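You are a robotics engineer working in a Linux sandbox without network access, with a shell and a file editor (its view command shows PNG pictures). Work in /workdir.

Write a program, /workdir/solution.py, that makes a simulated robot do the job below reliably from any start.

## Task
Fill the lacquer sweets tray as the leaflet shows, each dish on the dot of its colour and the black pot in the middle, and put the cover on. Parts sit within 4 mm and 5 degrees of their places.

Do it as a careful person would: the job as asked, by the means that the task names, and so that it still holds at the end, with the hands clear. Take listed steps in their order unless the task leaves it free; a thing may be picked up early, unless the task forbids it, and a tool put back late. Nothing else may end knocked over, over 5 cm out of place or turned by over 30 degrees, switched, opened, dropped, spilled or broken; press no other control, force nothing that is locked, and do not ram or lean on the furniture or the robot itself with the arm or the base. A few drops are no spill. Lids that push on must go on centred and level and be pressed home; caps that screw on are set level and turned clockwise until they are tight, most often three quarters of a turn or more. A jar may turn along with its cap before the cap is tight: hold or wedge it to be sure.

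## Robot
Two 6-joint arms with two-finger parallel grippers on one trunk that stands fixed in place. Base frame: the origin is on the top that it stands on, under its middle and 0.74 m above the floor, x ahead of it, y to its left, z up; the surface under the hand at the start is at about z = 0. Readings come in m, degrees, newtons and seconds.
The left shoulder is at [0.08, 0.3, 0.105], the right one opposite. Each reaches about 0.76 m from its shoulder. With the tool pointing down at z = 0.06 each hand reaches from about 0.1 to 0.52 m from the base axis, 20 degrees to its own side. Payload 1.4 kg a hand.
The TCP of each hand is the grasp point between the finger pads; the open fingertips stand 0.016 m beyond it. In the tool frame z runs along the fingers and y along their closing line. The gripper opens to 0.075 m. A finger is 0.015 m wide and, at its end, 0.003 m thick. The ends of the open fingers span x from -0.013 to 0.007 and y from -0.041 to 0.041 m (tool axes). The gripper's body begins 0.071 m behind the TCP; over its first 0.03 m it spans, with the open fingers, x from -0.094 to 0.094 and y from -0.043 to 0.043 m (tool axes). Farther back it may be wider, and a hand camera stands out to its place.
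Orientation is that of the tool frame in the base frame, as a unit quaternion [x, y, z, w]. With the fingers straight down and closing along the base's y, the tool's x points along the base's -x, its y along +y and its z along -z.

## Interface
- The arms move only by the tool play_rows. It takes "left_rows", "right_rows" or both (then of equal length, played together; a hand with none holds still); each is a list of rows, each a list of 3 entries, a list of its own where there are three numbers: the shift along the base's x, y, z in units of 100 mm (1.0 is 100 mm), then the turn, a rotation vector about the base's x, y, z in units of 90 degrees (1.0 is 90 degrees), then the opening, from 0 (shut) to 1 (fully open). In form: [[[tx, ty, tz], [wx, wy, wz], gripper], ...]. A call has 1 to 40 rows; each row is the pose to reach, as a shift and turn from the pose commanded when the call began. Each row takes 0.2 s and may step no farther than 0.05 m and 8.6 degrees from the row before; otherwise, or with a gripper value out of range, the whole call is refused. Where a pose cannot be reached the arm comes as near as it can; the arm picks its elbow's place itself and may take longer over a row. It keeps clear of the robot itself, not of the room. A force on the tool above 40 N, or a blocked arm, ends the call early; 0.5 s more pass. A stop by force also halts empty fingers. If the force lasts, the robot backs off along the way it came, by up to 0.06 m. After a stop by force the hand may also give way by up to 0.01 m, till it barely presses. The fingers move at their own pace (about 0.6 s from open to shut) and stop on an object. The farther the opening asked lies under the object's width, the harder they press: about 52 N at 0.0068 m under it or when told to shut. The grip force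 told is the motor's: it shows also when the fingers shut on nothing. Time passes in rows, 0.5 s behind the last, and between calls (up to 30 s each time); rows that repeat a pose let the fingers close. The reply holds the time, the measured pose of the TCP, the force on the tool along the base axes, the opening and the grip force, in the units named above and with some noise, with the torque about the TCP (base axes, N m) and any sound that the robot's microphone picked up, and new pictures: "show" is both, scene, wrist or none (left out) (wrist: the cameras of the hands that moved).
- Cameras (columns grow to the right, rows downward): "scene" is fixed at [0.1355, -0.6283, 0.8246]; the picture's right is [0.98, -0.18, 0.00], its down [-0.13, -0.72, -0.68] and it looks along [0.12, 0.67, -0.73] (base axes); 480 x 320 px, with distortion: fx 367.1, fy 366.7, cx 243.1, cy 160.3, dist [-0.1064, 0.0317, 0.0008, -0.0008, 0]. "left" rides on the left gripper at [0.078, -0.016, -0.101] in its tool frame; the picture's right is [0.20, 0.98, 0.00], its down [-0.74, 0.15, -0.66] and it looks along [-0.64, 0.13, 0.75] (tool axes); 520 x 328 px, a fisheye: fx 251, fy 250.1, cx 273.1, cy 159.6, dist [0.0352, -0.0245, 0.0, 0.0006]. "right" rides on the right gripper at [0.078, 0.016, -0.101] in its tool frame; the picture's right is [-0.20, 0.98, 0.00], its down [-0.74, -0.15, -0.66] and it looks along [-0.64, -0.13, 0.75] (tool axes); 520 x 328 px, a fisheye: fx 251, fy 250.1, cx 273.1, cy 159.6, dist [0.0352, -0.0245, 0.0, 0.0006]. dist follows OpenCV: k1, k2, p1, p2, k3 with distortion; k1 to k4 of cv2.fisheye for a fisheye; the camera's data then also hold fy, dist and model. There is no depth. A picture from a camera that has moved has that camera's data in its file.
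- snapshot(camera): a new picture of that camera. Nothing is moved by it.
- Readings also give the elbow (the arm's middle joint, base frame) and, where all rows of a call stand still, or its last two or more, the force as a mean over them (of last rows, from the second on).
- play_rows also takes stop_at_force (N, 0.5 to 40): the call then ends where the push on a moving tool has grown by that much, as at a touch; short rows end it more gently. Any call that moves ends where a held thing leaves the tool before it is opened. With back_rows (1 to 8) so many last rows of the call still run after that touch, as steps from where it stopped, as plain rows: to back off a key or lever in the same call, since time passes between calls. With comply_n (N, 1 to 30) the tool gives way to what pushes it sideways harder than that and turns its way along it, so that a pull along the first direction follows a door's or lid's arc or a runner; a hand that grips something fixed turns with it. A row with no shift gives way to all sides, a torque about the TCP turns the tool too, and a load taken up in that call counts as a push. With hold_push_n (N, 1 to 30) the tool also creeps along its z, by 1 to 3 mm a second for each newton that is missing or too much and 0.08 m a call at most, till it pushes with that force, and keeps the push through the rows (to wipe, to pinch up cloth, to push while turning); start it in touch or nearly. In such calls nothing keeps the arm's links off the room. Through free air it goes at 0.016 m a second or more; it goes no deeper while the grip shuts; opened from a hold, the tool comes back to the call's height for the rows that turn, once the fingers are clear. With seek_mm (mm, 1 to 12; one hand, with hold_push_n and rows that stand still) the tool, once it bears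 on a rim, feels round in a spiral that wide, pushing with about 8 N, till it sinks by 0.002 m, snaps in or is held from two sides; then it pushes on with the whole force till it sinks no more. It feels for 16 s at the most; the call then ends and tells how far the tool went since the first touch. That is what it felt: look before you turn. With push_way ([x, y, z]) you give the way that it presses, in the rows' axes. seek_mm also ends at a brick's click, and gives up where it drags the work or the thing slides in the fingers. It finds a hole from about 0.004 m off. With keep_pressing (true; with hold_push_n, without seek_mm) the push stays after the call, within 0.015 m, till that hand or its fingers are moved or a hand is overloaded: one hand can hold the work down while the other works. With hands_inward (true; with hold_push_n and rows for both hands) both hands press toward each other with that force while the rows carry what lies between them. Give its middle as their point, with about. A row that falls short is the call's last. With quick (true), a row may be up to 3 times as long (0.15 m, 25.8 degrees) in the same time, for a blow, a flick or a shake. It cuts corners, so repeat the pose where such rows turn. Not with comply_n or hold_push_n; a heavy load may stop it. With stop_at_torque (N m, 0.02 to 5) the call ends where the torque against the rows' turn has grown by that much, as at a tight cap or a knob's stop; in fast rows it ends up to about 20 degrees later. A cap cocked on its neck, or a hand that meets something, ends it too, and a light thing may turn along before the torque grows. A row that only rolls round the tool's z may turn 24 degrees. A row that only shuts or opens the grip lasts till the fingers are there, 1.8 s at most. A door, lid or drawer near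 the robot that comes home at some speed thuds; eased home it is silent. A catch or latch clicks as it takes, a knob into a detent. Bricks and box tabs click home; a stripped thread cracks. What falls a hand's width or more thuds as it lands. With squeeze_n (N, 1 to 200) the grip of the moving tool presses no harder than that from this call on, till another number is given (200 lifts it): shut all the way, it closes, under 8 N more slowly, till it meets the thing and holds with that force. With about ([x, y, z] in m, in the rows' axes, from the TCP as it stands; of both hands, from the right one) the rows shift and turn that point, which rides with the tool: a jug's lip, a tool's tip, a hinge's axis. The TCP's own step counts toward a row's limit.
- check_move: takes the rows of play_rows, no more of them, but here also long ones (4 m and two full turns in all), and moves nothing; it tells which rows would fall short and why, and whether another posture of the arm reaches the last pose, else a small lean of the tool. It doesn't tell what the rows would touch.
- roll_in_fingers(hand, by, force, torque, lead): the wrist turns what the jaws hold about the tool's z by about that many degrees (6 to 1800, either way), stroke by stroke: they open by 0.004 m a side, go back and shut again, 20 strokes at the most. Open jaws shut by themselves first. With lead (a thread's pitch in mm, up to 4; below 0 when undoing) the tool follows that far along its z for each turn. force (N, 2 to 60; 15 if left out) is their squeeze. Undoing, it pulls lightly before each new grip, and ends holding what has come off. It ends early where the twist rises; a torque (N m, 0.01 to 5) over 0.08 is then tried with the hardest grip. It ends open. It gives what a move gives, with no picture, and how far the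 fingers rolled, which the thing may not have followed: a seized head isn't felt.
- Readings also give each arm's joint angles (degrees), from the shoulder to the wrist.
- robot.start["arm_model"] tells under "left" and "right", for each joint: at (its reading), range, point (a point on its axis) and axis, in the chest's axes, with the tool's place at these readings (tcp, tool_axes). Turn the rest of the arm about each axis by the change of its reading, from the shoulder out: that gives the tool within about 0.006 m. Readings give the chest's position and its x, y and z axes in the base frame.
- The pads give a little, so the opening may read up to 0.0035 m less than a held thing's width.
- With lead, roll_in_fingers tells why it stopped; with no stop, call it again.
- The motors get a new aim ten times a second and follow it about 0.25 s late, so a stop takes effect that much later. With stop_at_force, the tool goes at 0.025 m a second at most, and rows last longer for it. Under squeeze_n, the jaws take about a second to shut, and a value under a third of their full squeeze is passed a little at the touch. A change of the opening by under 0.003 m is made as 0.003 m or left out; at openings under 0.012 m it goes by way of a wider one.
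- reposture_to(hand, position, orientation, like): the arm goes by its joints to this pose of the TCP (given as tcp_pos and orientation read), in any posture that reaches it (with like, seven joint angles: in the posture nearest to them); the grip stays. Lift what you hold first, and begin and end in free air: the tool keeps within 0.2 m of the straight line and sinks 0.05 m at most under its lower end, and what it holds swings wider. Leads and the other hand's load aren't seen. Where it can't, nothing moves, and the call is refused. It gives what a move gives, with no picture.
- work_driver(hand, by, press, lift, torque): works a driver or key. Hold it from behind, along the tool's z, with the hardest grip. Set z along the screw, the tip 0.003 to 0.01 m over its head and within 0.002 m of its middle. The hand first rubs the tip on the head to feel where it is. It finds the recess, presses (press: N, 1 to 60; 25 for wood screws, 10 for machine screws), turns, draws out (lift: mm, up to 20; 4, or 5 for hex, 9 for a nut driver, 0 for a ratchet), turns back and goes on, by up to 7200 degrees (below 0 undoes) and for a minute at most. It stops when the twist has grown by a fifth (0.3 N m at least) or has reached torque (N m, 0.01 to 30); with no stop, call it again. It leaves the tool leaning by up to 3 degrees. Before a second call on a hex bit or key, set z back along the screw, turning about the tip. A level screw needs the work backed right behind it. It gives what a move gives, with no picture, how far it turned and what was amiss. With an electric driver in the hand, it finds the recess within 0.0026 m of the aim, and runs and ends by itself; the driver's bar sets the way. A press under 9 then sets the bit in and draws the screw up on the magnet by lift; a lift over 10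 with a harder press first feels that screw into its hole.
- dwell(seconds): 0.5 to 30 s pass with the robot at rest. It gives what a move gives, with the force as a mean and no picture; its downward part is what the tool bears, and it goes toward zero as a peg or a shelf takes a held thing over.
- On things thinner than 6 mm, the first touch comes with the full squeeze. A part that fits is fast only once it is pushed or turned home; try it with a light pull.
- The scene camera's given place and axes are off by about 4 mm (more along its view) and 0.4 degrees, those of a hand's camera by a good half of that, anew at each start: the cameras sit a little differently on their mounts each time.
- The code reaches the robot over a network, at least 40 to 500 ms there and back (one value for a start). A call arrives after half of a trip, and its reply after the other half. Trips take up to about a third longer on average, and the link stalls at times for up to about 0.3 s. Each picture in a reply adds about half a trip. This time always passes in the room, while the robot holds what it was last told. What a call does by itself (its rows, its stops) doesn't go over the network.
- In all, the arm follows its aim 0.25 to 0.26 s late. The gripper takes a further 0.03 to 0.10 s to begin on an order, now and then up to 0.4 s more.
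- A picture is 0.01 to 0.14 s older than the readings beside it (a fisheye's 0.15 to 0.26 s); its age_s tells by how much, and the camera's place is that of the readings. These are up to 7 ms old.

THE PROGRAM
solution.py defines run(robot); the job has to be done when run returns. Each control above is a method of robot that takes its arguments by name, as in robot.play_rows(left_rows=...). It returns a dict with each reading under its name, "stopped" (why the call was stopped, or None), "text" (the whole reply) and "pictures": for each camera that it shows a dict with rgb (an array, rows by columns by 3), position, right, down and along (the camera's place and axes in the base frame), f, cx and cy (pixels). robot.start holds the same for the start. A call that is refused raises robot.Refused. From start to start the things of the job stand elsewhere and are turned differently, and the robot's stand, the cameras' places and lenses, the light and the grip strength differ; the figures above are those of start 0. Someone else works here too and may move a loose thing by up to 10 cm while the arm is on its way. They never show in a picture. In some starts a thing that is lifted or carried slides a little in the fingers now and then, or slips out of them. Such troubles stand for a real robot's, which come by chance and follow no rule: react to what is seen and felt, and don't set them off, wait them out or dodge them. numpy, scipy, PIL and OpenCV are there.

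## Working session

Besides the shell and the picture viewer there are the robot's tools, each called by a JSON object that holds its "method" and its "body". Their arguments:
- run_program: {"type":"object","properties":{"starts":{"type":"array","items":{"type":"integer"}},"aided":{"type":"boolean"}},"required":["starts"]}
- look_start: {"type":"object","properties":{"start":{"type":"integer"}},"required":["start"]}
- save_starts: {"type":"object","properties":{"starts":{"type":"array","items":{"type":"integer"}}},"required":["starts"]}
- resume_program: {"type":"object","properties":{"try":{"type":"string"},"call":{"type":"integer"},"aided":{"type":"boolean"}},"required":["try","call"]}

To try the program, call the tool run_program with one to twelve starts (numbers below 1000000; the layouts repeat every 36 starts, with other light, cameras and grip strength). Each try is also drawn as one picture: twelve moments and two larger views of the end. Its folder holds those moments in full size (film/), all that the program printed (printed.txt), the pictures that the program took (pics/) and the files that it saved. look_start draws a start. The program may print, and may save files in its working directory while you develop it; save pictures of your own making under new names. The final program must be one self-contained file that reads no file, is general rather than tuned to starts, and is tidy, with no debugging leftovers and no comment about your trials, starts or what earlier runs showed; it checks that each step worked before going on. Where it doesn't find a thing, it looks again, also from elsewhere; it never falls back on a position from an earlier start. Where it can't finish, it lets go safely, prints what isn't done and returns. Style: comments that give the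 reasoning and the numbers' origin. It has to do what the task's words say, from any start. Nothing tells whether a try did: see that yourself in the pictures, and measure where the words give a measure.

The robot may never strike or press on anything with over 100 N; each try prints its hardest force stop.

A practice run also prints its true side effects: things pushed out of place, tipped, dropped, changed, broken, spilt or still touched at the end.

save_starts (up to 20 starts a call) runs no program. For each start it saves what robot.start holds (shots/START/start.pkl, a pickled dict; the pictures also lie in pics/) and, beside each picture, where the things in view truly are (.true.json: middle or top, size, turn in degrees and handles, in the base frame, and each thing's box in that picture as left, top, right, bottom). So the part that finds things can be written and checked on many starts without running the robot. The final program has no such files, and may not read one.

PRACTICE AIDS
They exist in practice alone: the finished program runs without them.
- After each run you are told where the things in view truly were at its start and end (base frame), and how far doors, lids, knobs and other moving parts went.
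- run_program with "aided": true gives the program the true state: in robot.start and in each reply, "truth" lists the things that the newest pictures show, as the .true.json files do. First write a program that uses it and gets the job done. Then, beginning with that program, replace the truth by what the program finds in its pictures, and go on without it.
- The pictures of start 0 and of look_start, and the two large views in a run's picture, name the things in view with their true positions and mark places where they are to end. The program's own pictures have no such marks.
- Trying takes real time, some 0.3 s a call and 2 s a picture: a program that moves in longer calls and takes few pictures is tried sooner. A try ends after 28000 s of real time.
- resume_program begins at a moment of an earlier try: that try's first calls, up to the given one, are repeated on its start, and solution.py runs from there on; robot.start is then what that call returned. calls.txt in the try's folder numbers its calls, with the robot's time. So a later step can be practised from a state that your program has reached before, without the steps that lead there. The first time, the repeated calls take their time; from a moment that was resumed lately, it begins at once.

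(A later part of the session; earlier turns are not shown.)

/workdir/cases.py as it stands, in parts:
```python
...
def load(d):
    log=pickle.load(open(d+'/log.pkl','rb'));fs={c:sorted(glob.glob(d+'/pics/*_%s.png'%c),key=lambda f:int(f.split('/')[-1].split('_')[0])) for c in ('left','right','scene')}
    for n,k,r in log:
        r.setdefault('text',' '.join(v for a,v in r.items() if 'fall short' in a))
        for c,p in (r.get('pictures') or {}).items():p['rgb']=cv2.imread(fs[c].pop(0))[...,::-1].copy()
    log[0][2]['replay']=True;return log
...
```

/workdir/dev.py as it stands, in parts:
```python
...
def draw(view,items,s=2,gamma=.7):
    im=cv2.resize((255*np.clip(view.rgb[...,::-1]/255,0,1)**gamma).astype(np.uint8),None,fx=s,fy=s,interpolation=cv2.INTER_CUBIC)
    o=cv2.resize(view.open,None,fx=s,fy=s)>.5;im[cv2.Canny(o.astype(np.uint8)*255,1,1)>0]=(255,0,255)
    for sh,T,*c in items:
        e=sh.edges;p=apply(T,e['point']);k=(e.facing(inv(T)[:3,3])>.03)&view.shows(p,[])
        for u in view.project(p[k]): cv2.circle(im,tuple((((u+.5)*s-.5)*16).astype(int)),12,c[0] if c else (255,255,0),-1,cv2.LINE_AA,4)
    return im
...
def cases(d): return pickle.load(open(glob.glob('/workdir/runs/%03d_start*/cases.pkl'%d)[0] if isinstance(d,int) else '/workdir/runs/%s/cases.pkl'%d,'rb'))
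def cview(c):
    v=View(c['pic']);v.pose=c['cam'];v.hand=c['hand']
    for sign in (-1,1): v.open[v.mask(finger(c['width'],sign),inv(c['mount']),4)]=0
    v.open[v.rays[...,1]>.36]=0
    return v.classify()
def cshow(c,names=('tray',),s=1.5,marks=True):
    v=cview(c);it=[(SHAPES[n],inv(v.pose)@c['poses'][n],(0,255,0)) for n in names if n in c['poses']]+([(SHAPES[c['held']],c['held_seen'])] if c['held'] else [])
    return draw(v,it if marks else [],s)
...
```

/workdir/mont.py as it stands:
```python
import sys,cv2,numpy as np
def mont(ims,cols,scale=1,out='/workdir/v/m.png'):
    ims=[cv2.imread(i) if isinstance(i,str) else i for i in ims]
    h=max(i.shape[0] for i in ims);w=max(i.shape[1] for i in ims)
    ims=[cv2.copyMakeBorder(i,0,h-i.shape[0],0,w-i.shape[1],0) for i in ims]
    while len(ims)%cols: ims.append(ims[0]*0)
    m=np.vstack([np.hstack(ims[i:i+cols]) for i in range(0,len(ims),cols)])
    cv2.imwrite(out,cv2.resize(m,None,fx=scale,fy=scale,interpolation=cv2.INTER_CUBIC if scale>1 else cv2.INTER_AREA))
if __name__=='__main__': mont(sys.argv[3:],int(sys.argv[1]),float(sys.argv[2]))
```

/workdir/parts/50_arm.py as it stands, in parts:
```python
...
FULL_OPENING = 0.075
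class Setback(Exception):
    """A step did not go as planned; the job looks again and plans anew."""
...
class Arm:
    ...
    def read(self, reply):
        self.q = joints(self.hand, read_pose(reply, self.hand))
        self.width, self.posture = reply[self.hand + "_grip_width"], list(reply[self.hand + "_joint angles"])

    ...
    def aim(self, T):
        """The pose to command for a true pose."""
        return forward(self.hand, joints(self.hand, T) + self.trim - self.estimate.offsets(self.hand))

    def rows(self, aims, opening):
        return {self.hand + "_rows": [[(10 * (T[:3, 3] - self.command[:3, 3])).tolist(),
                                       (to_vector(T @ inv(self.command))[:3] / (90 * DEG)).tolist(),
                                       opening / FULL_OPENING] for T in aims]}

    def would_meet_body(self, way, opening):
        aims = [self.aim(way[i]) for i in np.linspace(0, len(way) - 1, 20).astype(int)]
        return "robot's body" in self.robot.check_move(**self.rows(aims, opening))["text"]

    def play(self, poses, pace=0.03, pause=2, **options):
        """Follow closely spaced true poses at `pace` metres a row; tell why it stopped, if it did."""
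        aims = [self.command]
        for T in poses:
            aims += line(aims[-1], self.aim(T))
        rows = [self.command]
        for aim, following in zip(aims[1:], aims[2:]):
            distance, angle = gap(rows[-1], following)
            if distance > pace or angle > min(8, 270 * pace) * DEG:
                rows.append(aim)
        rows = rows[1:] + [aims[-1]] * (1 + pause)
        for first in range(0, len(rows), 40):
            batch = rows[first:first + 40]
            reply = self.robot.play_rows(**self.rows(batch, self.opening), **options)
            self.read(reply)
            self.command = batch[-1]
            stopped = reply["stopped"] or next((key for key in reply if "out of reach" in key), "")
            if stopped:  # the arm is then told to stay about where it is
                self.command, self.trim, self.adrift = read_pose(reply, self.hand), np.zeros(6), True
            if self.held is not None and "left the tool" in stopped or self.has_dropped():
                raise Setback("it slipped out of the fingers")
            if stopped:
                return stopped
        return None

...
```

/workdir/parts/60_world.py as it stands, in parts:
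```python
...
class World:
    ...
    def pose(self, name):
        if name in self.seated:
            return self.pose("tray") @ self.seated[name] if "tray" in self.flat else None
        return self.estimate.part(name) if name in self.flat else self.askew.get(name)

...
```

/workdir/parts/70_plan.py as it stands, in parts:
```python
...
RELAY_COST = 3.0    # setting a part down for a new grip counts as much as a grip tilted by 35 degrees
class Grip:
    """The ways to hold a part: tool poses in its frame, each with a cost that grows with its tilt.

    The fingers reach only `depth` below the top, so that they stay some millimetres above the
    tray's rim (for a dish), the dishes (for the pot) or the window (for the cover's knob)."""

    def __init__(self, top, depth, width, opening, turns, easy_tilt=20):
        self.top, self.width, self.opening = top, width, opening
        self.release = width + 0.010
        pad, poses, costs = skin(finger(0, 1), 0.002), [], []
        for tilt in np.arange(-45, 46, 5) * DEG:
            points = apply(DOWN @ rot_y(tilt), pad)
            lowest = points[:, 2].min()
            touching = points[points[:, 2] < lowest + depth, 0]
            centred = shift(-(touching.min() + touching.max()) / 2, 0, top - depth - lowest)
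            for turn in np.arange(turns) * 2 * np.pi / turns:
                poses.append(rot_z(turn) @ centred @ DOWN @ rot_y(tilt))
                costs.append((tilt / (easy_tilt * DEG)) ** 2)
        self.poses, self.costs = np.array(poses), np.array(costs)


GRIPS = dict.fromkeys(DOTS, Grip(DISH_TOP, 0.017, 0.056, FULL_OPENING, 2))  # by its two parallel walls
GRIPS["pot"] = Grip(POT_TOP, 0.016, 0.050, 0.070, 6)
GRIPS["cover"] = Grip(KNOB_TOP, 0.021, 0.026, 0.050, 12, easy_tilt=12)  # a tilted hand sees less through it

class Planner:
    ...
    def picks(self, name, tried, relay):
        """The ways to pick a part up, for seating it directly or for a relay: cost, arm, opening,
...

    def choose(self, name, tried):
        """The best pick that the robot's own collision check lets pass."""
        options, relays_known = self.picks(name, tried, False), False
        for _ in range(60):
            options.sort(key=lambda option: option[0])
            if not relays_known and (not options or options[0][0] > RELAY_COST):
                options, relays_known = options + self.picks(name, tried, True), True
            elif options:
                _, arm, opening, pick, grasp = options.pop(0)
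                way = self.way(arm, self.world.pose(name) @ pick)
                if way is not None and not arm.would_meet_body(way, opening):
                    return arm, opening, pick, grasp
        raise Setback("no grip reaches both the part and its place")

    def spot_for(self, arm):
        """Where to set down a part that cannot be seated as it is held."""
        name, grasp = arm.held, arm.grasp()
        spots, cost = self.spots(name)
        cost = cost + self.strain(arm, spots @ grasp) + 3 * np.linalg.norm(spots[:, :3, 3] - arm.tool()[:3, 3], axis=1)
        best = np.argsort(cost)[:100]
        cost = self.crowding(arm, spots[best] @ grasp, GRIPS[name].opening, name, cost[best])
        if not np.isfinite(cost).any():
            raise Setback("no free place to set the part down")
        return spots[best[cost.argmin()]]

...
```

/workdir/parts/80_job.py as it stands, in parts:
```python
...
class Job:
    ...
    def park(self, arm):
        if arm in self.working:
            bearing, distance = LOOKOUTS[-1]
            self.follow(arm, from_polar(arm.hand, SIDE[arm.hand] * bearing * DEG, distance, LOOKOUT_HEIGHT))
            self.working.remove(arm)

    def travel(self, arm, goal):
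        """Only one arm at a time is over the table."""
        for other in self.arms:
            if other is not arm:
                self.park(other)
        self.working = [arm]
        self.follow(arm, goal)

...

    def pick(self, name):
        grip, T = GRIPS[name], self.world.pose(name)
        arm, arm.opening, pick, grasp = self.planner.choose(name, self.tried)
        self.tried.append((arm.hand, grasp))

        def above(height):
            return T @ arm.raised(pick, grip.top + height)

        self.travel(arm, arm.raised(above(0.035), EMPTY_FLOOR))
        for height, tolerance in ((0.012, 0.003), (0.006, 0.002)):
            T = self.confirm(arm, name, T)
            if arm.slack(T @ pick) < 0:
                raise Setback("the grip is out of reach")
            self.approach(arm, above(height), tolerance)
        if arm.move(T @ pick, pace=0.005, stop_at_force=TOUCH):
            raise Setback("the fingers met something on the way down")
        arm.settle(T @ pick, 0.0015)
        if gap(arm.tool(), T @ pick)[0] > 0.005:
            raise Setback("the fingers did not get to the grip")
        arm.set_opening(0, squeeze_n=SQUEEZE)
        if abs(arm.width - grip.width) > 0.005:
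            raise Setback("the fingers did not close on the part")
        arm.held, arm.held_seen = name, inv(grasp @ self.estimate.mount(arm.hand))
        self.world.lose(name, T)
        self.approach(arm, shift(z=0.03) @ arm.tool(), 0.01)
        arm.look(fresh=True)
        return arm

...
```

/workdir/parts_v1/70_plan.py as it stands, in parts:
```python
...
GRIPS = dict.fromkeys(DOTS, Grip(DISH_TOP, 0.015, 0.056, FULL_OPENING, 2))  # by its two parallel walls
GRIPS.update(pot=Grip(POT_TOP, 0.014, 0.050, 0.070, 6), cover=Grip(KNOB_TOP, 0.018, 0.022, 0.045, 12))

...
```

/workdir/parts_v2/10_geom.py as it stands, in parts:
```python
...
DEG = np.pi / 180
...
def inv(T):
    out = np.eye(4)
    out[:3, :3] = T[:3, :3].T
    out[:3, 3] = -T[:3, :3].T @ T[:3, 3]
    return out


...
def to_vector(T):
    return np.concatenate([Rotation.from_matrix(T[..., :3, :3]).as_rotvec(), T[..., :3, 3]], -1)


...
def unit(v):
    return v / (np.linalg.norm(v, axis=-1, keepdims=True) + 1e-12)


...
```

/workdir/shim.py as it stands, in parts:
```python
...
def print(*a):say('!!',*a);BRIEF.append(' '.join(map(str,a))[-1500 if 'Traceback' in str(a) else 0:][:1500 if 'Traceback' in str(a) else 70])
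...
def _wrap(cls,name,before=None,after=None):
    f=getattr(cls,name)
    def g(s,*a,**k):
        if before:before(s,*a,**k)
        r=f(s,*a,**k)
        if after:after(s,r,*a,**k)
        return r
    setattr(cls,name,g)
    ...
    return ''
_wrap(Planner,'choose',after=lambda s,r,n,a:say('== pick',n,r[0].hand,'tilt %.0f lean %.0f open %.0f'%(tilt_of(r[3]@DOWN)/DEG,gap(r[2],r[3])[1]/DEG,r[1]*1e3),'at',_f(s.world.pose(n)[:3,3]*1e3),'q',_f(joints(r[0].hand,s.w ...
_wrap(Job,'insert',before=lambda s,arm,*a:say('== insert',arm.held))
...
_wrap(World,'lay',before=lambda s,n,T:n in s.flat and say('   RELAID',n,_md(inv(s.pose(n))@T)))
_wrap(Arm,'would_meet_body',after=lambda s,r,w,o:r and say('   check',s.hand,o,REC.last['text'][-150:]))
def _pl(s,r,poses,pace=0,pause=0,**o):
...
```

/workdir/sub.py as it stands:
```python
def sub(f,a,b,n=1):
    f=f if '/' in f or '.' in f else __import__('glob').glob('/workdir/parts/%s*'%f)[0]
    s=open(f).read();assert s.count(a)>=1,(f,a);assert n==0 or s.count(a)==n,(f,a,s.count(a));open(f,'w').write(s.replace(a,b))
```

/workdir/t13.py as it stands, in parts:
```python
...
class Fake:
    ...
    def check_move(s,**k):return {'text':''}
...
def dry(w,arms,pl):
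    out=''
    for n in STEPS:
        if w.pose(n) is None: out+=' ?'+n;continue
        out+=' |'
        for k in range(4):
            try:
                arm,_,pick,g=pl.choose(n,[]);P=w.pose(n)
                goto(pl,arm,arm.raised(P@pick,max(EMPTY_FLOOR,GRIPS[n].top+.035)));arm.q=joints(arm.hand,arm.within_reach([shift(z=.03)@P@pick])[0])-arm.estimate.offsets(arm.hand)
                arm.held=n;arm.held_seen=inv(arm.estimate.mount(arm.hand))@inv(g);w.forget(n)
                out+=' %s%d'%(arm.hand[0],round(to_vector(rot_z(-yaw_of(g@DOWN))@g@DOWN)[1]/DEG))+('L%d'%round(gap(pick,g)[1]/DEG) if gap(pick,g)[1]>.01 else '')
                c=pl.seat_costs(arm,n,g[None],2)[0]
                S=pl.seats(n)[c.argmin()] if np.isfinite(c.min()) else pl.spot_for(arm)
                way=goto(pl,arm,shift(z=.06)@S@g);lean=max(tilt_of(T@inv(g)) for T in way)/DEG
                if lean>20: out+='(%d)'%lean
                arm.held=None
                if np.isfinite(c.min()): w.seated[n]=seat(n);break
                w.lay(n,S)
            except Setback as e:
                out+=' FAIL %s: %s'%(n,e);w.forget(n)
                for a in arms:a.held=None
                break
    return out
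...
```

```bash
cd /workdir && cat > e4.py <<'EOF'
from sub import sub
s=open('parts/50_arm.py').read()
a=s.index('    def rows(self');b=s.index('    def play(')
s=s[:a]+'''    def rows(self, aims, opening):
        rows, turn = [], np.zeros(3)
        for T in aims:
            short = to_vector(T @ inv(self.command))[:3]
            turn = min(short, short - 2 * np.pi * unit(short), key=lambda v: np.linalg.norm(v - turn))
            rows.append([(10 * (T[:3, 3] - self.command[:3, 3])).tolist(), (turn / (90 * DEG)).tolist(),
                         opening / FULL_OPENING])
        return {self.hand + "_rows": rows}

    def would_fall_short(self, way, opening):
        aims = [self.aim(way[i]) for i in np.linspace(0, len(way) - 1, 30).astype(int)]
        return any("fall short" in key for key in self.robot.check_move(**self.rows(aims, opening)))

'''+s[b:]
open('parts/50_arm.py','w').write(s)
s=open('parts/70_plan.py').read()
a=s.index('    def choose(self');b=s.index('    def spot_for(')
s=s[:a]+'''    def options(self, name, tried):
        """The picks, best first. Relays take long to work out and are often not needed."""
        direct = sorted(self.picks(name, tried, False), key=lambda option: option[0])
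        while direct and direct[0][0] < RELAY_COST:
            yield direct.pop(0)[1:]
        for option in sorted(direct + self.picks(name, tried, True), key=lambda option: option[0]):
            yield option[1:]

'''+s[b:]
open('parts/70_plan.py','w').write(s)
sub('70','KNOB_TOP, 0.021,','KNOB_TOP, 0.018,')
sub('70',"or the window (for the cover's knob)","or the flange under the cover's knob")
sub('80','''    def travel(self, arm, goal):
        """Only one arm at a time is over the table."""
        for other in self.arms:
            if other is not arm:
                self.park(other)
''','''    def make_room(self, arm):
        """Only one arm at a time is over the table."""
        for other in self.arms:
            if other is not arm:
                self.park(other)

    def travel(self, arm, goal):
        self.make_room(arm)
''')
sub('80','''    def pick(self, name):
        grip, T = GRIPS[name], self.world.pose(name)
        arm, arm.opening, pick, grasp = self.planner.choose(name, self.tried)
''','''    def choose(self, name):
        """The best pick that the robot's own check of reach and collisions lets pass."""
        for arm, opening, pick, grasp in itertools.islice(self.planner.options(name, self.tried), 200):
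            way = self.planner.way(arm, self.world.pose(name) @ pick)
            if way is not None:
                self.make_room(arm)
                if not arm.would_fall_short(way, opening):
                    return arm, opening, pick, grasp
        raise Setback("no grip reaches both the part and its place")

    def pick(self, name):
        grip, T = GRIPS[name], self.world.pose(name)
        arm, arm.opening, pick, grasp = self.choose(name)
''')
sub('shim.py',"_wrap(Planner,'choose',after=lambda s,r,n,a:","_wrap(Job,'choose',after=lambda s,r,n:")
sub('shim.py',"'would_meet_body'","'would_fall_short'")
sub('shim.py',"REC.last['text'][-150:]","REC.last[s.hand+' hand would fall short'].split('(',1)[1][:130]")
sub('t13.py',"pl.choose(n,[]);","next(o for o in pl.options(n,[]) if pl.way(o[0],w.pose(n)@o[2]) is not None);")
EOF
python3 e4.py && ./build.sh dev; sed -n 190,196p runs/016_start0/calls.txt | cut -c1-150; cat > chk.py <<'EOF'
EOF
grep -h 'inspect' runs/016*/diag.txt | awk '{print $5,$6,$8,$9,$10,$11,$12,$13,$14,$15,$16}' | column -c 200
```

```text
1769 solution.py
190 331.3 s check_move
191 331.7 s check_move
192 332.1 s check_move
193 332.5 s check_move
194 332.9 s check_move
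195 339.4 s play_rows
196 339.7 s snapshotbash: column: command not found
```

{"method": "run_program", "body": {"starts": [0,1,5,6,14,16,17,19,24,26,34,35], "aided": true}}

```text
start 0: the program ran to its end; ended at 1431 s after 2965 calls; force stops 0; side effects: none; picture: runs/017_start0/film.png
truly, at the start (base frame, m): lacquer sweets tray middle [0.349, 0.096, 0.012], turned -87.0 degrees; red sweets dish middle [0.184, 0.213, 0.018], turned -88.0 degrees; yellow sweets dish middle [0.142, 0.032, 0.018], turned 138.0 degrees; green sweets dish middle [0.294, 0.319, 0.018], turned -100.0 degrees; orange sweets dish middle [0.44, 0.314, 0.018], turned -154.0 degrees; blue sweets dish middle [0.068, -0.151, 0.018], turned 24.0 degrees; white sweets dish middle [0.183, 0.416, 0.018], turned -77.0 degrees; melon seed pot middle [0.55, 0.141, 0.028], turned -99.0 degrees; lacquer cover middle [0.4, -0.198, 0.045], turned -112.0 degrees; leaflet middle [0.706, 0.05, 0.133], turned -93.0 degrees
truly, at the end (base frame, m): lacquer sweets tray middle [0.349, 0.096, 0.012], turned -87.0 degrees; red sweets dish middle [0.407, 0.1, 0.026], turned -86.0 degrees; yellow sweets dish middle [0.375, 0.147, 0.026], turned -26.0 degrees; green sweets dish middle [0.316, 0.144, 0.026], turned 34.0 degrees; orange sweets dish middle [0.292, 0.093, 0.026], turned 93.0 degrees; blue sweets dish middle [0.068, -0.151, 0.018], turned 24.0 degrees; white sweets dish middle [0.38, 0.047, 0.026], turned -147.0 degrees; melon seed pot middle [0.55, 0.141, 0.028], turned -99.0 degrees; lacquer cover middle [0.4, -0.198, 0.045], turned -112.0 degrees
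blue: no grip reaches both the part and its place
blue: no grip reaches both the part and its place
blue: no grip reaches both the part and its place
blue: no grip reaches both the part and its place
blue: no grip reaches both the part and its place
blue: no grip reaches both the part and its place
Not in place: blue, pot, cover
cpu 243 real 2193

start 1: the program ran to its end; ended at 526 s after 298 calls; force stops 0; side effects: none; picture: runs/017_start1/film.png
truly, at the start (base frame, m): lacquer sweets tray middle [0.38, 0.225, 0.012], turned -176.0 degrees; red sweets dish middle [0.409, 0.419, 0.018], turned -116.0 degrees; yellow sweets dish middle [0.182, -0.203, 0.018], turned -72.0 degrees; green sweets dish middle [0.362, 0.548, 0.018], turned -132.0 degrees; orange sweets dish middle [0.126, 0.489, 0.018], turned -142.0 degrees; blue sweets dish middle [0.23, -0.057, 0.018], turned -83.0 degrees; melon seed pot middle [0.188, 0.388, 0.028], turned -72.0 degrees; lacquer cover middle [0.529, -0.132, 0.045], turned -5.0 degrees; leaflet middle [0.691, 0.246, 0.133], turned -77.0 degrees
truly, at the end (base frame, m): lacquer sweets tray middle [0.38, 0.225, 0.012], turned -176.0 degrees; red sweets dish middle [0.383, 0.167, 0.026], turned -176.0 degrees; yellow sweets dish middle [0.433, 0.2, 0.026], turned -116.0 degrees; green sweets dish middle [0.428, 0.258, 0.026], turned -56.0 degrees; orange sweets dish middle [0.375, 0.283, 0.026], turned 4.0 degrees; blue sweets dish middle [0.327, 0.25, 0.026], turned 64.0 degrees; white sweets dish middle [0.33, 0.194, 0.026], turned 124.0 degrees; melon seed pot middle [0.38, 0.225, 0.036], turned -177.0 degrees; lacquer cover middle [0.38, 0.226, 0.053], turned 124.0 degrees
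The tray is filled and covered.
cpu 78 real 936

start 5: the program ran to its end; ended at 508 s after 290 calls; force stops 0; side effects: none; picture: runs/017_start5/film.png
truly, at the start (base frame, m): lacquer sweets tray middle [0.424, 0.071, 0.012], turned -1.0 degrees; red sweets dish middle [0.35, 0.252, 0.018], turned 82.0 degrees; yellow sweets dish middle [0.217, -0.026, 0.018], turned -135.0 degrees; green sweets dish middle [0.451, 0.369, 0.018], turned 20.0 degrees; orange sweets dish middle [0.128, 0.105, 0.018], turned 168.0 degrees; blue sweets dish middle [0.284, -0.165, 0.018], turned -109.0 degrees; white sweets dish middle [0.227, 0.238, 0.018], turned -66.0 degrees; melon seed pot middle [0.466, 0.265, 0.028], turned 63.0 degrees; lacquer cover middle [0.486, -0.206, 0.045], turned -94.0 degrees; leaflet middle [0.71, 0.081, 0.133], turned -89.0 degrees
truly, at the end (base frame, m): lacquer sweets tray middle [0.424, 0.071, 0.012], turned -1.0 degrees; red sweets dish middle [0.424, 0.129, 0.026], turned -1.0 degrees; yellow sweets dish middle [0.374, 0.1, 0.026], turned 59.0 degrees; green sweets dish middle [0.373, 0.044, 0.026], turned 119.0 degrees; orange sweets dish middle [0.423, 0.013, 0.026], turned 179.0 degrees; blue sweets dish middle [0.473, 0.042, 0.026], turned -121.0 degrees; white sweets dish middle [0.475, 0.1, 0.026], turned -60.0 degrees; melon seed pot middle [0.424, 0.071, 0.036], turned -62.0 degrees; lacquer cover middle [0.423, 0.071, 0.053], turned -1.0 degrees
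The tray is filled and covered.
cpu 81 real 968

start 6: the program ran to its end; ended at 541 s after 335 calls; force stops 0; side effects: none; picture: runs/017_start6/film.png
truly, at the start (base frame, m): lacquer sweets tray middle [0.434, -0.026, 0.012], turned 88.0 degrees; red sweets dish middle [0.499, 0.218, 0.018], turned -102.0 degrees; yellow sweets dish middle [0.118, -0.12, 0.018], turned -41.0 degrees; green sweets dish middle [0.461, 0.321, 0.018], turned -171.0 degrees; orange sweets dish middle [0.301, 0.256, 0.018], turned -1.0 degrees; blue sweets dish middle [0.294, -0.261, 0.018], turned -141.0 degrees; white sweets dish middle [0.201, 0.369, 0.018], turned 162.0 degrees; melon seed pot middle [0.101, 0.111, 0.028], turned -161.0 degrees; lacquer cover middle [0.472, -0.4, 0.045], turned 86.0 degrees; leaflet middle [0.728, 0.045, 0.133], turned -98.0 degrees
truly, at the end (base frame, m): lacquer sweets tray middle [0.435, -0.026, 0.012], turned 87.0 degrees; red sweets dish middle [0.376, -0.022, 0.026], turned 87.0 degrees; yellow sweets dish middle [0.402, -0.075, 0.026], turned 147.0 degrees; green sweets dish middle [0.461, -0.077, 0.026], turned -154.0 degrees; orange sweets dish middle [0.492, -0.029, 0.026], turned -93.0 degrees; blue sweets dish middle [0.466, 0.024, 0.026], turned -33.0 degrees; white sweets dish middle [0.408, 0.026, 0.026], turned 28.0 degrees; melon seed pot middle [0.434, -0.027, 0.036], turned -152.0 degrees; lacquer cover middle [0.472, -0.4, 0.045], turned 86.0 degrees
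pot: no grip reaches both the part and its place
pot: no grip reaches both the part and its place
pot: no grip reaches both the part and its place
pot: no grip reaches both the part and its place
pot: no grip reaches both the part and its place
pot: no grip reaches both the part and its place
Not in place: pot, cover
cpu 99 real 1014

start 14: the program ran to its end; ended at 200 s after 110 calls; force stops 0; side effects: none; picture: runs/017_start14/film.png
truly, at the start (base frame, m): lacquer sweets tray middle [0.437, 0.019, 0.012], turned 2.0 degrees; red sweets dish middle [0.124, 0.061, 0.018], turned -105.0 degrees; yellow sweets dish middle [0.235, 0.018, 0.018], turned -56.0 degrees; green sweets dish middle [0.398, 0.441, 0.018], turned 106.0 degrees; orange sweets dish middle [0.505, 0.356, 0.018], turned 73.0 degrees; blue sweets dish middle [0.296, -0.378, 0.018], turned -57.0 degrees; white sweets dish middle [0.269, 0.362, 0.018], turned 109.0 degrees; melon seed pot middle [0.42, 0.196, 0.028], turned -68.0 degrees; lacquer cover middle [0.597, -0.273, 0.045], turned 172.0 degrees; leaflet middle [0.722, 0.097, 0.133], turned -75.0 degrees
truly, at the end (base frame, m): lacquer sweets tray middle [0.437, 0.019, 0.012], turned 2.0 degrees; red sweets dish middle [0.435, 0.078, 0.026], turned 2.0 degrees; yellow sweets dish middle [0.385, 0.046, 0.026], turned 62.0 degrees; green sweets dish middle [0.398, 0.441, 0.018], turned 106.0 degrees; orange sweets dish middle [0.471, 0.366, 0.028], turned 49.0 degrees; blue sweets dish middle [0.296, -0.378, 0.018], turned -57.0 degrees; white sweets dish middle [0.269, 0.362, 0.018], turned 109.0 degrees; melon seed pot middle [0.42, 0.196, 0.028], turned -68.0 degrees; lacquer cover middle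 [0.597, -0.273, 0.045], turned 172.0 degrees
orange: no grip reaches both the part and its place
orange: no grip reaches both the part and its place
orange: no grip reaches both the part and its place
orange: no grip reaches both the part and its place
orange: no grip reaches both the part and its place
orange: no grip reaches both the part and its place
Not in place: orange, green, white, blue, pot, cover
cpu 59 real 530

start 16: the program ran to its end; ended at 722 s after 419 calls; force stops 0; side effects: none; picture: runs/017_start16/film.png
truly, at the start (base frame, m): lacquer sweets tray middle [0.387, -0.006, 0.012], turned -83.0 degrees; red sweets dish middle [0.471, 0.266, 0.018], turned 105.0 degrees; yellow sweets dish middle [0.158, -0.141, 0.018], turned 83.0 degrees; green sweets dish middle [0.41, 0.396, 0.018], turned 96.0 degrees; orange sweets dish middle [0.166, 0.046, 0.018], turned 110.0 degrees; blue sweets dish middle [0.172, -0.309, 0.018], turned 163.0 degrees; white sweets dish middle [0.293, 0.217, 0.018], turned 63.0 degrees; melon seed pot middle [0.167, 0.307, 0.028], turned -165.0 degrees; lacquer cover middle [0.446, -0.287, 0.045], turned -75.0 degrees; leaflet middle [0.722, 0.087, 0.133], turned -98.0 degrees
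truly, at the end (base frame, m): lacquer sweets tray middle [0.387, -0.006, 0.012], turned -83.0 degrees; red sweets dish middle [0.446, 0.003, 0.026], turned -83.0 degrees; yellow sweets dish middle [0.409, 0.049, 0.026], turned -23.0 degrees; green sweets dish middle [0.351, 0.041, 0.026], turned 37.0 degrees; orange sweets dish middle [0.329, -0.011, 0.026], turned 97.0 degrees; blue sweets dish middle [0.364, -0.06, 0.026], turned 157.0 degrees; white sweets dish middle [0.423, -0.051, 0.026], turned -142.0 degrees; melon seed pot middle [0.387, -0.006, 0.036], turned -24.0 degrees; lacquer cover middle [0.387, -0.005, 0.053], turned 157.0 degrees
red: the red is no longer there
red: the red is no longer there
red: the red is no longer there
red: the red is no longer there
pot: the pot is no longer there
pot: the pot is no longer there
The tray is filled and covered.
cpu 107 real 1311

start 17: the program ran to its end; ended at 894 s after 543 calls; force stops 0; side effects: none; picture: runs/017_start17/film.png
truly, at the start (base frame, m): lacquer sweets tray middle [0.426, 0.025, 0.012], turned 71.0 degrees; red sweets dish middle [0.172, -0.111, 0.018], turned 91.0 degrees; yellow sweets dish middle [0.226, -0.263, 0.018], turned -17.0 degrees; green sweets dish middle [0.303, 0.369, 0.018], turned -170.0 degrees; orange sweets dish middle [0.18, 0.018, 0.018], turned 95.0 degrees; blue sweets dish middle [0.217, -0.406, 0.018], turned 173.0 degrees; white sweets dish middle [0.205, 0.175, 0.018], turned -163.0 degrees; melon seed pot middle [0.524, 0.292, 0.028], turned -43.0 degrees; lacquer cover middle [0.46, -0.327, 0.045], turned -92.0 degrees; leaflet middle [0.692, -0.103, 0.133], turned -93.0 degrees
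truly, at the end (base frame, m): lacquer sweets tray middle [0.426, 0.024, 0.012], turned 71.0 degrees; red sweets dish middle [0.371, 0.044, 0.026], turned 70.0 degrees; yellow sweets dish middle [0.382, -0.016, 0.026], turned 131.0 degrees; green sweets dish middle [0.435, -0.035, 0.026], turned -169.0 degrees; orange sweets dish middle [0.481, 0.006, 0.026], turned -109.0 degrees; blue sweets dish middle [0.469, 0.062, 0.026], turned -49.0 degrees; white sweets dish middle [0.414, 0.08, 0.026], turned 11.0 degrees; melon seed pot middle [0.426, 0.024, 0.036], turned 10.0 degrees; lacquer cover middle [0.425, 0.024, 0.053], turned -169.0 degrees
white: the white has moved
pot: the place cannot be reached with this grip
The tray is filled and covered.
cpu 106 real 1573

start 19: the program ran to its end; ended at 523 s after 306 calls; force stops 0; side effects: none; picture: runs/017_start19/film.png
truly, at the start (base frame, m): lacquer sweets tray middle [0.397, -0.07, 0.012], turned 114.0 degrees; red sweets dish middle [0.191, 0.02, 0.018], turned 101.0 degrees; yellow sweets dish middle [0.181, -0.189, 0.018], turned 126.0 degrees; green sweets dish middle [0.446, 0.183, 0.018], turned 25.0 degrees; orange sweets dish middle [0.33, 0.19, 0.018], turned 99.0 degrees; blue sweets dish middle [0.257, -0.409, 0.018], turned -19.0 degrees; white sweets dish middle [0.215, 0.216, 0.018], turned 56.0 degrees; melon seed pot middle [0.619, 0.115, 0.028], turned -113.0 degrees; lacquer cover middle [0.445, -0.359, 0.045], turned -90.0 degrees; leaflet middle [0.731, -0.198, 0.133], turned -86.0 degrees
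truly, at the end (base frame, m): lacquer sweets tray middle [0.397, -0.07, 0.012], turned 114.0 degrees; red sweets dish middle [0.344, -0.094, 0.026], turned 114.0 degrees; yellow sweets dish middle [0.391, -0.127, 0.026], turned 174.0 degrees; green sweets dish middle [0.443, -0.105, 0.026], turned -126.0 degrees; orange sweets dish middle [0.45, -0.045, 0.026], turned -66.0 degrees; blue sweets dish middle [0.403, -0.012, 0.026], turned -5.0 degrees; white sweets dish middle [0.349, -0.036, 0.026], turned 54.0 degrees; melon seed pot middle [0.397, -0.069, 0.036], turned -126.0 degrees; lacquer cover middle [0.397, -0.071, 0.053], turned 174.0 degrees
pot: the grip is out of reach
The tray is filled and covered.
cpu 81 real 964

start 24: the program ran to its end; ended at 482 s after 319 calls; force stops 0; side effects: none; picture: runs/017_start24/film.png
truly, at the start (base frame, m): lacquer sweets tray middle [0.37, -0.119, 0.012], turned -90.0 degrees; red sweets dish middle [0.578, 0.21, 0.018], turned 114.0 degrees; yellow sweets dish middle [0.257, -0.381, 0.018], turned 29.0 degrees; green sweets dish middle [0.477, 0.341, 0.018], turned 143.0 degrees; orange sweets dish middle [0.265, 0.081, 0.018], turned 81.0 degrees; blue sweets dish middle [0.237, -0.491, 0.018], turned 91.0 degrees; white sweets dish middle [0.154, 0.1, 0.018], turned 105.0 degrees; melon seed pot middle [0.555, -0.125, 0.028], turned -33.0 degrees; lacquer cover middle [0.483, -0.407, 0.045], turned -83.0 degrees; leaflet middle [0.745, -0.103, 0.133], turned -94.0 degrees
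truly, at the end (base frame, m): lacquer sweets tray middle [0.37, -0.119, 0.012], turned -90.0 degrees; red sweets dish middle [0.428, -0.118, 0.026], turned -90.0 degrees; yellow sweets dish middle [0.399, -0.068, 0.026], turned -30.0 degrees; green sweets dish middle [0.341, -0.068, 0.026], turned 30.0 degrees; orange sweets dish middle [0.313, -0.12, 0.026], turned 90.0 degrees; blue sweets dish middle [0.34, -0.169, 0.026], turned 150.0 degrees; white sweets dish middle [0.399, -0.17, 0.026], turned -150.0 degrees; melon seed pot middle [0.37, -0.12, 0.036], turned -30.0 degrees; lacquer cover middle [0.371, -0.119, 0.053], turned -30.0 degrees
yellow: the yellow has moved
pot: the fingers met something on the way down
The tray is filled and covered.
cpu 71 real 929

start 26: the program ran to its end; ended at 603 s after 324 calls; force stops 0; side effects: none; picture: runs/017_start26/film.png
truly, at the start (base frame, m): lacquer sweets tray middle [0.355, 0.191, 0.012], turned -90.0 degrees; red sweets dish middle [0.147, 0.143, 0.018], turned 94.0 degrees; yellow sweets dish middle [0.297, -0.01, 0.018], turned 52.0 degrees; green sweets dish middle [0.128, 0.457, 0.018], turned -67.0 degrees; orange sweets dish middle [0.327, 0.427, 0.018], turned -68.0 degrees; white sweets dish middle [0.498, 0.432, 0.018], turned -141.0 degrees; melon seed pot middle [0.531, 0.196, 0.028], turned 44.0 degrees; lacquer cover middle [0.513, -0.2, 0.045], turned 87.0 degrees; leaflet middle [0.731, 0.195, 0.133], turned -95.0 degrees
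truly, at the end (base frame, m): lacquer sweets tray middle [0.355, 0.191, 0.012], turned -90.0 degrees; red sweets dish middle [0.414, 0.19, 0.026], turned -90.0 degrees; yellow sweets dish middle [0.383, 0.241, 0.026], turned -30.0 degrees; green sweets dish middle [0.325, 0.241, 0.026], turned 30.0 degrees; orange sweets dish middle [0.296, 0.192, 0.026], turned 90.0 degrees; blue sweets dish middle [0.325, 0.141, 0.026], turned 150.0 degrees; white sweets dish middle [0.384, 0.14, 0.026], turned -151.0 degrees; melon seed pot middle [0.355, 0.191, 0.036], turned 90.0 degrees; lacquer cover middle [0.354, 0.191, 0.053], turned -150.0 degrees
cover: it slipped out of the fingers
The tray is filled and covered.
cpu 83 real 1044

start 34: the program ran to its end; ended at 516 s after 328 calls; force stops 0; side effects: none; picture: runs/017_start34/film.png
truly, at the start (base frame, m): lacquer sweets tray middle [0.445, -0.01, 0.012], turned -14.0 degrees; red sweets dish middle [0.233, 0.437, 0.018], turned -55.0 degrees; yellow sweets dish middle [0.258, -0.132, 0.018], turned 87.0 degrees; green sweets dish middle [0.378, 0.199, 0.018], turned 79.0 degrees; orange sweets dish middle [0.259, 0.22, 0.018], turned -155.0 degrees; blue sweets dish middle [0.224, -0.317, 0.018], turned 152.0 degrees; white sweets dish middle [0.505, 0.23, 0.018], turned -36.0 degrees; melon seed pot middle [0.618, 0.266, 0.028], turned 176.0 degrees; lacquer cover middle [0.488, -0.281, 0.045], turned -96.0 degrees; leaflet middle [0.719, -0.022, 0.133], turned -91.0 degrees
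truly, at the end (base frame, m): lacquer sweets tray middle [0.445, -0.01, 0.012], turned -14.0 degrees; red sweets dish middle [0.459, 0.047, 0.026], turned -14.0 degrees; yellow sweets dish middle [0.405, 0.03, 0.026], turned 46.0 degrees; green sweets dish middle [0.39, -0.025, 0.026], turned 106.0 degrees; orange sweets dish middle [0.43, -0.066, 0.026], turned 166.0 degrees; blue sweets dish middle [0.487, -0.05, 0.026], turned -135.0 degrees; white sweets dish middle [0.502, 0.007, 0.026], turned -74.0 degrees; melon seed pot middle [0.446, -0.01, 0.036], turned 165.0 degrees; lacquer cover middle [0.446, -0.011, 0.053], turned -14.0 degrees
red: the red has moved
The tray is filled and covered.
cpu 77 real 978

start 35: the program ran to its end; ended at 559 s after 287 calls; force stops 0; side effects: none; picture: runs/017_start35/film.png
truly, at the start (base frame, m): lacquer sweets tray middle [0.459, -0.045, 0.012], turned -90.0 degrees; red sweets dish middle [0.397, 0.319, 0.018], turned 67.0 degrees; yellow sweets dish middle [0.268, -0.238, 0.018], turned 105.0 degrees; green sweets dish middle [0.26, 0.35, 0.018], turned 143.0 degrees; orange sweets dish middle [0.321, 0.138, 0.018], turned 4.0 degrees; blue sweets dish middle [0.287, -0.425, 0.018], turned -145.0 degrees; white sweets dish middle [0.167, 0.093, 0.018], turned -66.0 degrees; melon seed pot middle [0.482, 0.167, 0.028], turned -171.0 degrees; lacquer cover middle [0.475, -0.359, 0.045], turned 98.0 degrees; leaflet middle [0.725, 0.087, 0.133], turned -96.0 degrees
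truly, at the end (base frame, m): lacquer sweets tray middle [0.459, -0.045, 0.012], turned -90.0 degrees; red sweets dish middle [0.518, -0.045, 0.026], turned -90.0 degrees; yellow sweets dish middle [0.489, 0.005, 0.026], turned -30.0 degrees; green sweets dish middle [0.431, 0.006, 0.026], turned 30.0 degrees; orange sweets dish middle [0.401, -0.047, 0.026], turned 90.0 degrees; blue sweets dish middle [0.43, -0.095, 0.026], turned 150.0 degrees; white sweets dish middle [0.488, -0.096, 0.026], turned -151.0 degrees; melon seed pot middle [0.46, -0.045, 0.036], turned -149.0 degrees; lacquer cover middle [0.461, -0.046, 0.053], turned 150.0 degrees
The tray is filled and covered.
cpu 81 real 1043
```

```bash
cd /workdir; echo S6; grep -A40 'insert pot' runs/017_start6/diag.txt | tail -42 | grep -v 'no grip' | cut -c1-170; echo S14;  grep -A40 'pick orange' runs/017_start14/diag.txt | grep -v 'no grip' | cut -c1-170; echo S0; grep 'check ' runs/017_start0/diag.txt | head -200 | sed 's/row [0-9]*: //' | awk '{print $4,$5,$6,$7,$8,$9,$10,$11,$12}' | sort | uniq -c
```

```text
S6
313   489 == insert pot
315   493    in hand sup 0.45 amt  46 [  0.1  -0.1  -0.0][ -0.1   0.4   0.1]
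315   493    track tray sup 0.61 amt 125 match 0.49 [ -0.3   0.3   0.1][ -1.4  -1.1   0.9]
315   493    held vs seat [ -1.5  -1.7  -0.4][  3.2  -1.5  72.5] TRUE [  2.1  -1.9  73.5] yaw 1 tilt 3
319   498    settled [ -0.1  -0.1  -0.1][  0.4  -0.5   1.1] F [  3.6   4.6   0.1]
320   498    in hand sup 0.48 amt  49 [  0.1  -0.2  -0.0][ -0.0   0.2   0.0]
320   498    track tray sup 0.62 amt 124 match 0.53 [ -0.3   0.2  -0.1][ -1.6  -1.2   0.5]
320   498    held vs seat [  0.2  -0.3   0.2][  1.8   1.1  43.6] TRUE [  1.0   0.1  45.5] yaw 2 tilt 2
324   503    settled [  0.0   0.0   0.1][ -0.1  -1.2  -0.1] F [ -5.2  -5.9  -2.9]
325   503    in hand sup 0.55 amt  56 [  0.2  -0.1  -0.0][  0.1   0.0   0.0]
325   503    track tray sup 0.78 amt 139 match 0.57 [  0.1   0.1  -0.0][ -0.1  -0.0   0.1]
325   503    held vs seat [ -0.2  -0.4  -0.1][  1.5   0.0  21.2] TRUE [  1.1  -0.9  23.5] yaw 1 tilt 2
329   508    settled [  0.2  -0.0   0.1][ -0.7   0.8   0.7] F [  0.0  -0.5  -1.2]
330   510    play right {'stop_at_force': 15} stopped: None width 49.6 F [  4.5   5.2   0.7] [  0.3   0.1   0.1][ -0.3   1.1  -0.5]
331   510    in hand sup 0.61 amt  54 [  0.1  -7.9  -0.0][ -2.7  -1.2   4.9]
331   510    track tray sup 0.83 amt 146 match 0.57 [  0.2   0.1   0.0][ -0.1  -0.1   1.1]
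331   510    held vs seat [  6.5  -4.3  -0.1][  6.0   9.4  -6.1] TRUE [ -1.0  -0.1   0.5] yaw 1 tilt 2
334   514    track tray sup 0.62 amt 146 match 0.55 [ -0.0   0.1  -0.0][ -0.3  -0.5  -0.1]
334   514    track pot sup 0.87 amt  42 match 0.35 [  4.5  -0.4   2.4][  0.5   4.4  -4.2]
334   514    in seat pot sup 0.87 amt  42 match 0.35 [  3.9  -8.2   2.7][ 12.5   4.0 -10.2]
334   514 ** inspect pot NOT SEATED TRUE [ -1.1   0.9   0.5] yaw 1 tilt 0
335   541 !! Not in place: pot, cover
335   541 !! cpu 99 real 1014
S14
 87   155 == pick orange left tilt 0 lean 0 open 75 at [514.5 359.8   0.0] q [ 11.9  50.5  52.8  76.7  -0.0 -62.2]
 89   160    track orange sup 0.87 amt 136 match 0.54 [ -0.1  -1.6  -0.3][  0.2   4.1  -3.1]
 89   160    glance green NONE 
 89   160    detect green False NONE 
 91   163    track orange sup 0.90 amt 148 match 0.59 [ -0.4  -2.1  -0.7][  0.1   0.9  -1.2]
 93   167    play left {'stop_at_force': 15} stopped: None width 74.5 F [  1.2   0.1   1.5] [  0.1   0.1   0.0][  0.4  -0.1  -1.7]
 94   168    settled [  0.0   0.2   0.2][  0.5   0.6   0.8] F [  2.6   0.7   0.5]
 95   171    play left {'squeeze_n': 30} stopped: None width 55.7 F [  3.5   1.0   2.1] 
 97   173    in hand FRESH sup 0.74 amt 122 [  0.6  -2.3   0.5][  0.9  -1.3   0.3]
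 97   173 == set down orange
 98   176 !! orange: it slipped out of the fingers
103   183    glance green sup 0.61 amt  90 match 0.75 [ -0.3   0.1   0.3][  1.0  -0.3  -3.6]
103   183    glance pot sup 0.72 amt  60 match 0.87 [ -2.6   0.8   0.0][  2.7   0.7  -3.7]
103   183    detect orange False NONE 
103   183    detect orange True NONE 
105   186    glance white sup 0.93 amt 135 match 0.86 [ -0.1  -1.6   0.6][ -0.3   0.1   1.6]
105   186    detect orange False NONE 
105   186    detect orange True NONE 
107   190    glance green sup 0.69 amt 104 match 0.75 [ -0.9  -0.7   0.6][  0.7   1.4  -1.0]
107   190    glance pot sup 0.80 amt  74 match 0.84 [ -2.1   1.3  -0.4][  0.5   1.6  -5.6]
107   190    detect orange False NONE 
107   190    detect orange True NONE 
109   194    glance green sup 0.53 amt  81 match 0.71 [ -1.7  -0.4   0.8][  4.5  -2.5  -3.8]
109   194    glance pot sup 0.95 amt 103 match 0.99 [ -1.9  -0.8  -0.2][  0.4   0.1  -0.5]
109   194    detect orange False NONE 
109   194    detect orange True sup 0.71 amt  31 match 0.48 [ 24.7  79.7 -51.7][454.1 363.8  13.7]
110   200 !! Not in place: orange, green, white, blue, pot, cover
110   200 !! cpu 59 real 530
S0
     14 left 0.066 the arm would meet the robot's body;
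     69 left 0.075 the arm would meet the robot's body;
     35 right 0.066 the arm would meet the robot's body;
     82 right 0.075 the arm would meet the robot's body;
```

View /workdir/runs/017_start14/film.png

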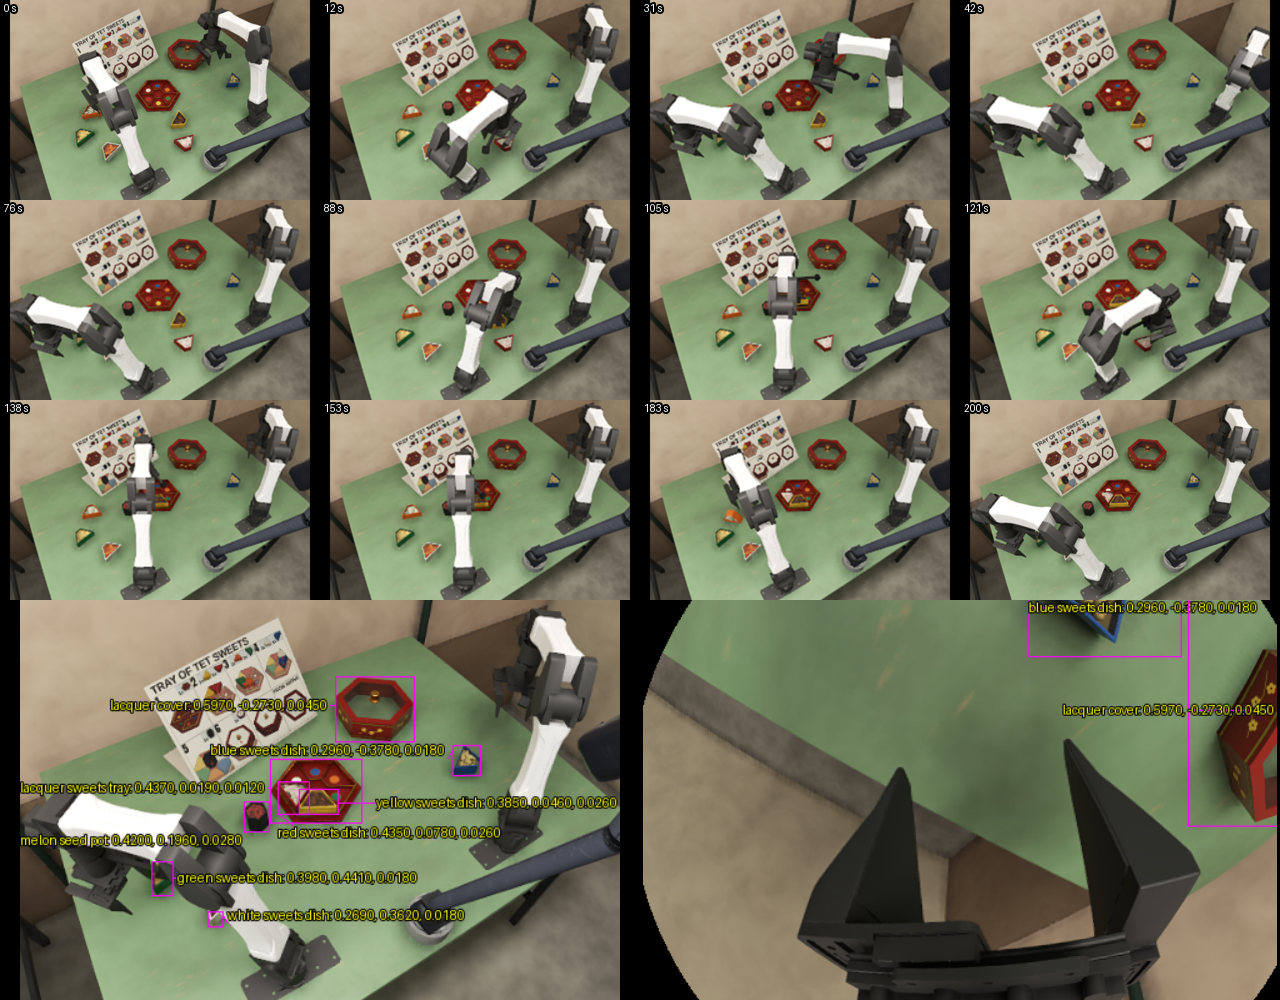

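```bash
cd /workdir && python3 cases.py runs/017_start14 runs/017_start6 runs/017_start16 runs/017_start17 && cat > t33.py <<'EOF'
exec(open('dev.py').read())
C=cases('017_start14');ims=[draw(cview(C[i]),[],1.3) for i in (97,103,105,107,109)]
print(C[109]['truth']['orange'])
C=cases('017_start6');ims+=[cshow(C[i],('pot',),2.6)[150:576,340:1016] for i in (320,325,331,334)]
mont(ims,3)
EOF
python3 t33.py; python3 - <<'EOF'
import pickle
L=pickle.load(open('/workdir/runs/017_start14/log.pkl','rb'))
for i in (96,98):
    n,k,r=L[i];print(i,n,k['left_rows'][0],k['left_rows'][-1],len(k['left_rows']),{a:b for a,b in r.items() if a not in('pictures','truth') and not any(x in a for x in('right','elbow','chest','angles'))})
EOF
```

```text
runs/017_start14 37 109 111
runs/017_start6 94 334 336
runs/017_start16 123 418 420
runs/017_start17 156 542 544
{'name': 'orange sweets dish', 'centre': [0.471, 0.366, 0.028], 'size': [0.094, 0.056, 0.036], 'yaw': 49.0, 'tilt': 90, 'foot_top_z': [0.0, 0.056]}
96 play_rows [[0.00985141395869471, 0.0002559049386841039, 0.07713223215936128], [-0.001311569723617566, -0.0005762490064003967, -0.00025733776731738217], 0.0] [[0.016348504669284614, 0.0015775139426127405, 0.3028140071130857], [-0.0013115697236175672, -0.0005762490064003657, -0.0002573377673172799], 0.0] 6 {'stopped': None, 't': 172.9, 'left_tcp_pos': [0.5035, 0.3484, 0.0617], 'left_orientation': [-0.564, 0.825, -0.005, -0.015], 'left_ft_force': [-8.1, -1.4, -2.1], 'left_mean force': [-8.64, -1.01, -2.34], 'left_ft_torque': [-0.04, -0.03, -0.01], 'left_grip_width': 0.0557, 'left_grasp_force': 27.9, "left joints allow a turn about the tool's z of": [20.0, -60.0]}
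98 play_rows [[0.008340367719119612, -0.0019716554224324945, 0.2854716106832603], [0.003201971675813131, -0.03580817255515251, -0.0016333552075277484], 0.0] [[-2.945914495252956, -2.148829514418589, 0.20012443918949263], [-0.021109262731430142, 0.023391090303284533, -1.0399795379014034], 0.0] 19 {'stopped': 'stopped in row 5 (left hand): the held thing left the tool; the commanded pose is now the measured one', 't': 175.7, 'left_tcp_pos': [0.4697, 0.281, 0.1099], 'left_orientation': [-0.454, 0.891, -0.011, -0.011], 'left_ft_force': [-1.4, -0.9, -1.1], 'left_ft_torque': [0.01, -0.02, 0.02], 'left_grip_width': 0.0206, 'left_grasp_force': 0.1, "left joints allow a turn about the tool's z of": [10.0, -60.0], 'stopped in row 5 (left hand)': 'the held thing left the tool; the commanded pose is now the measured one'}
```

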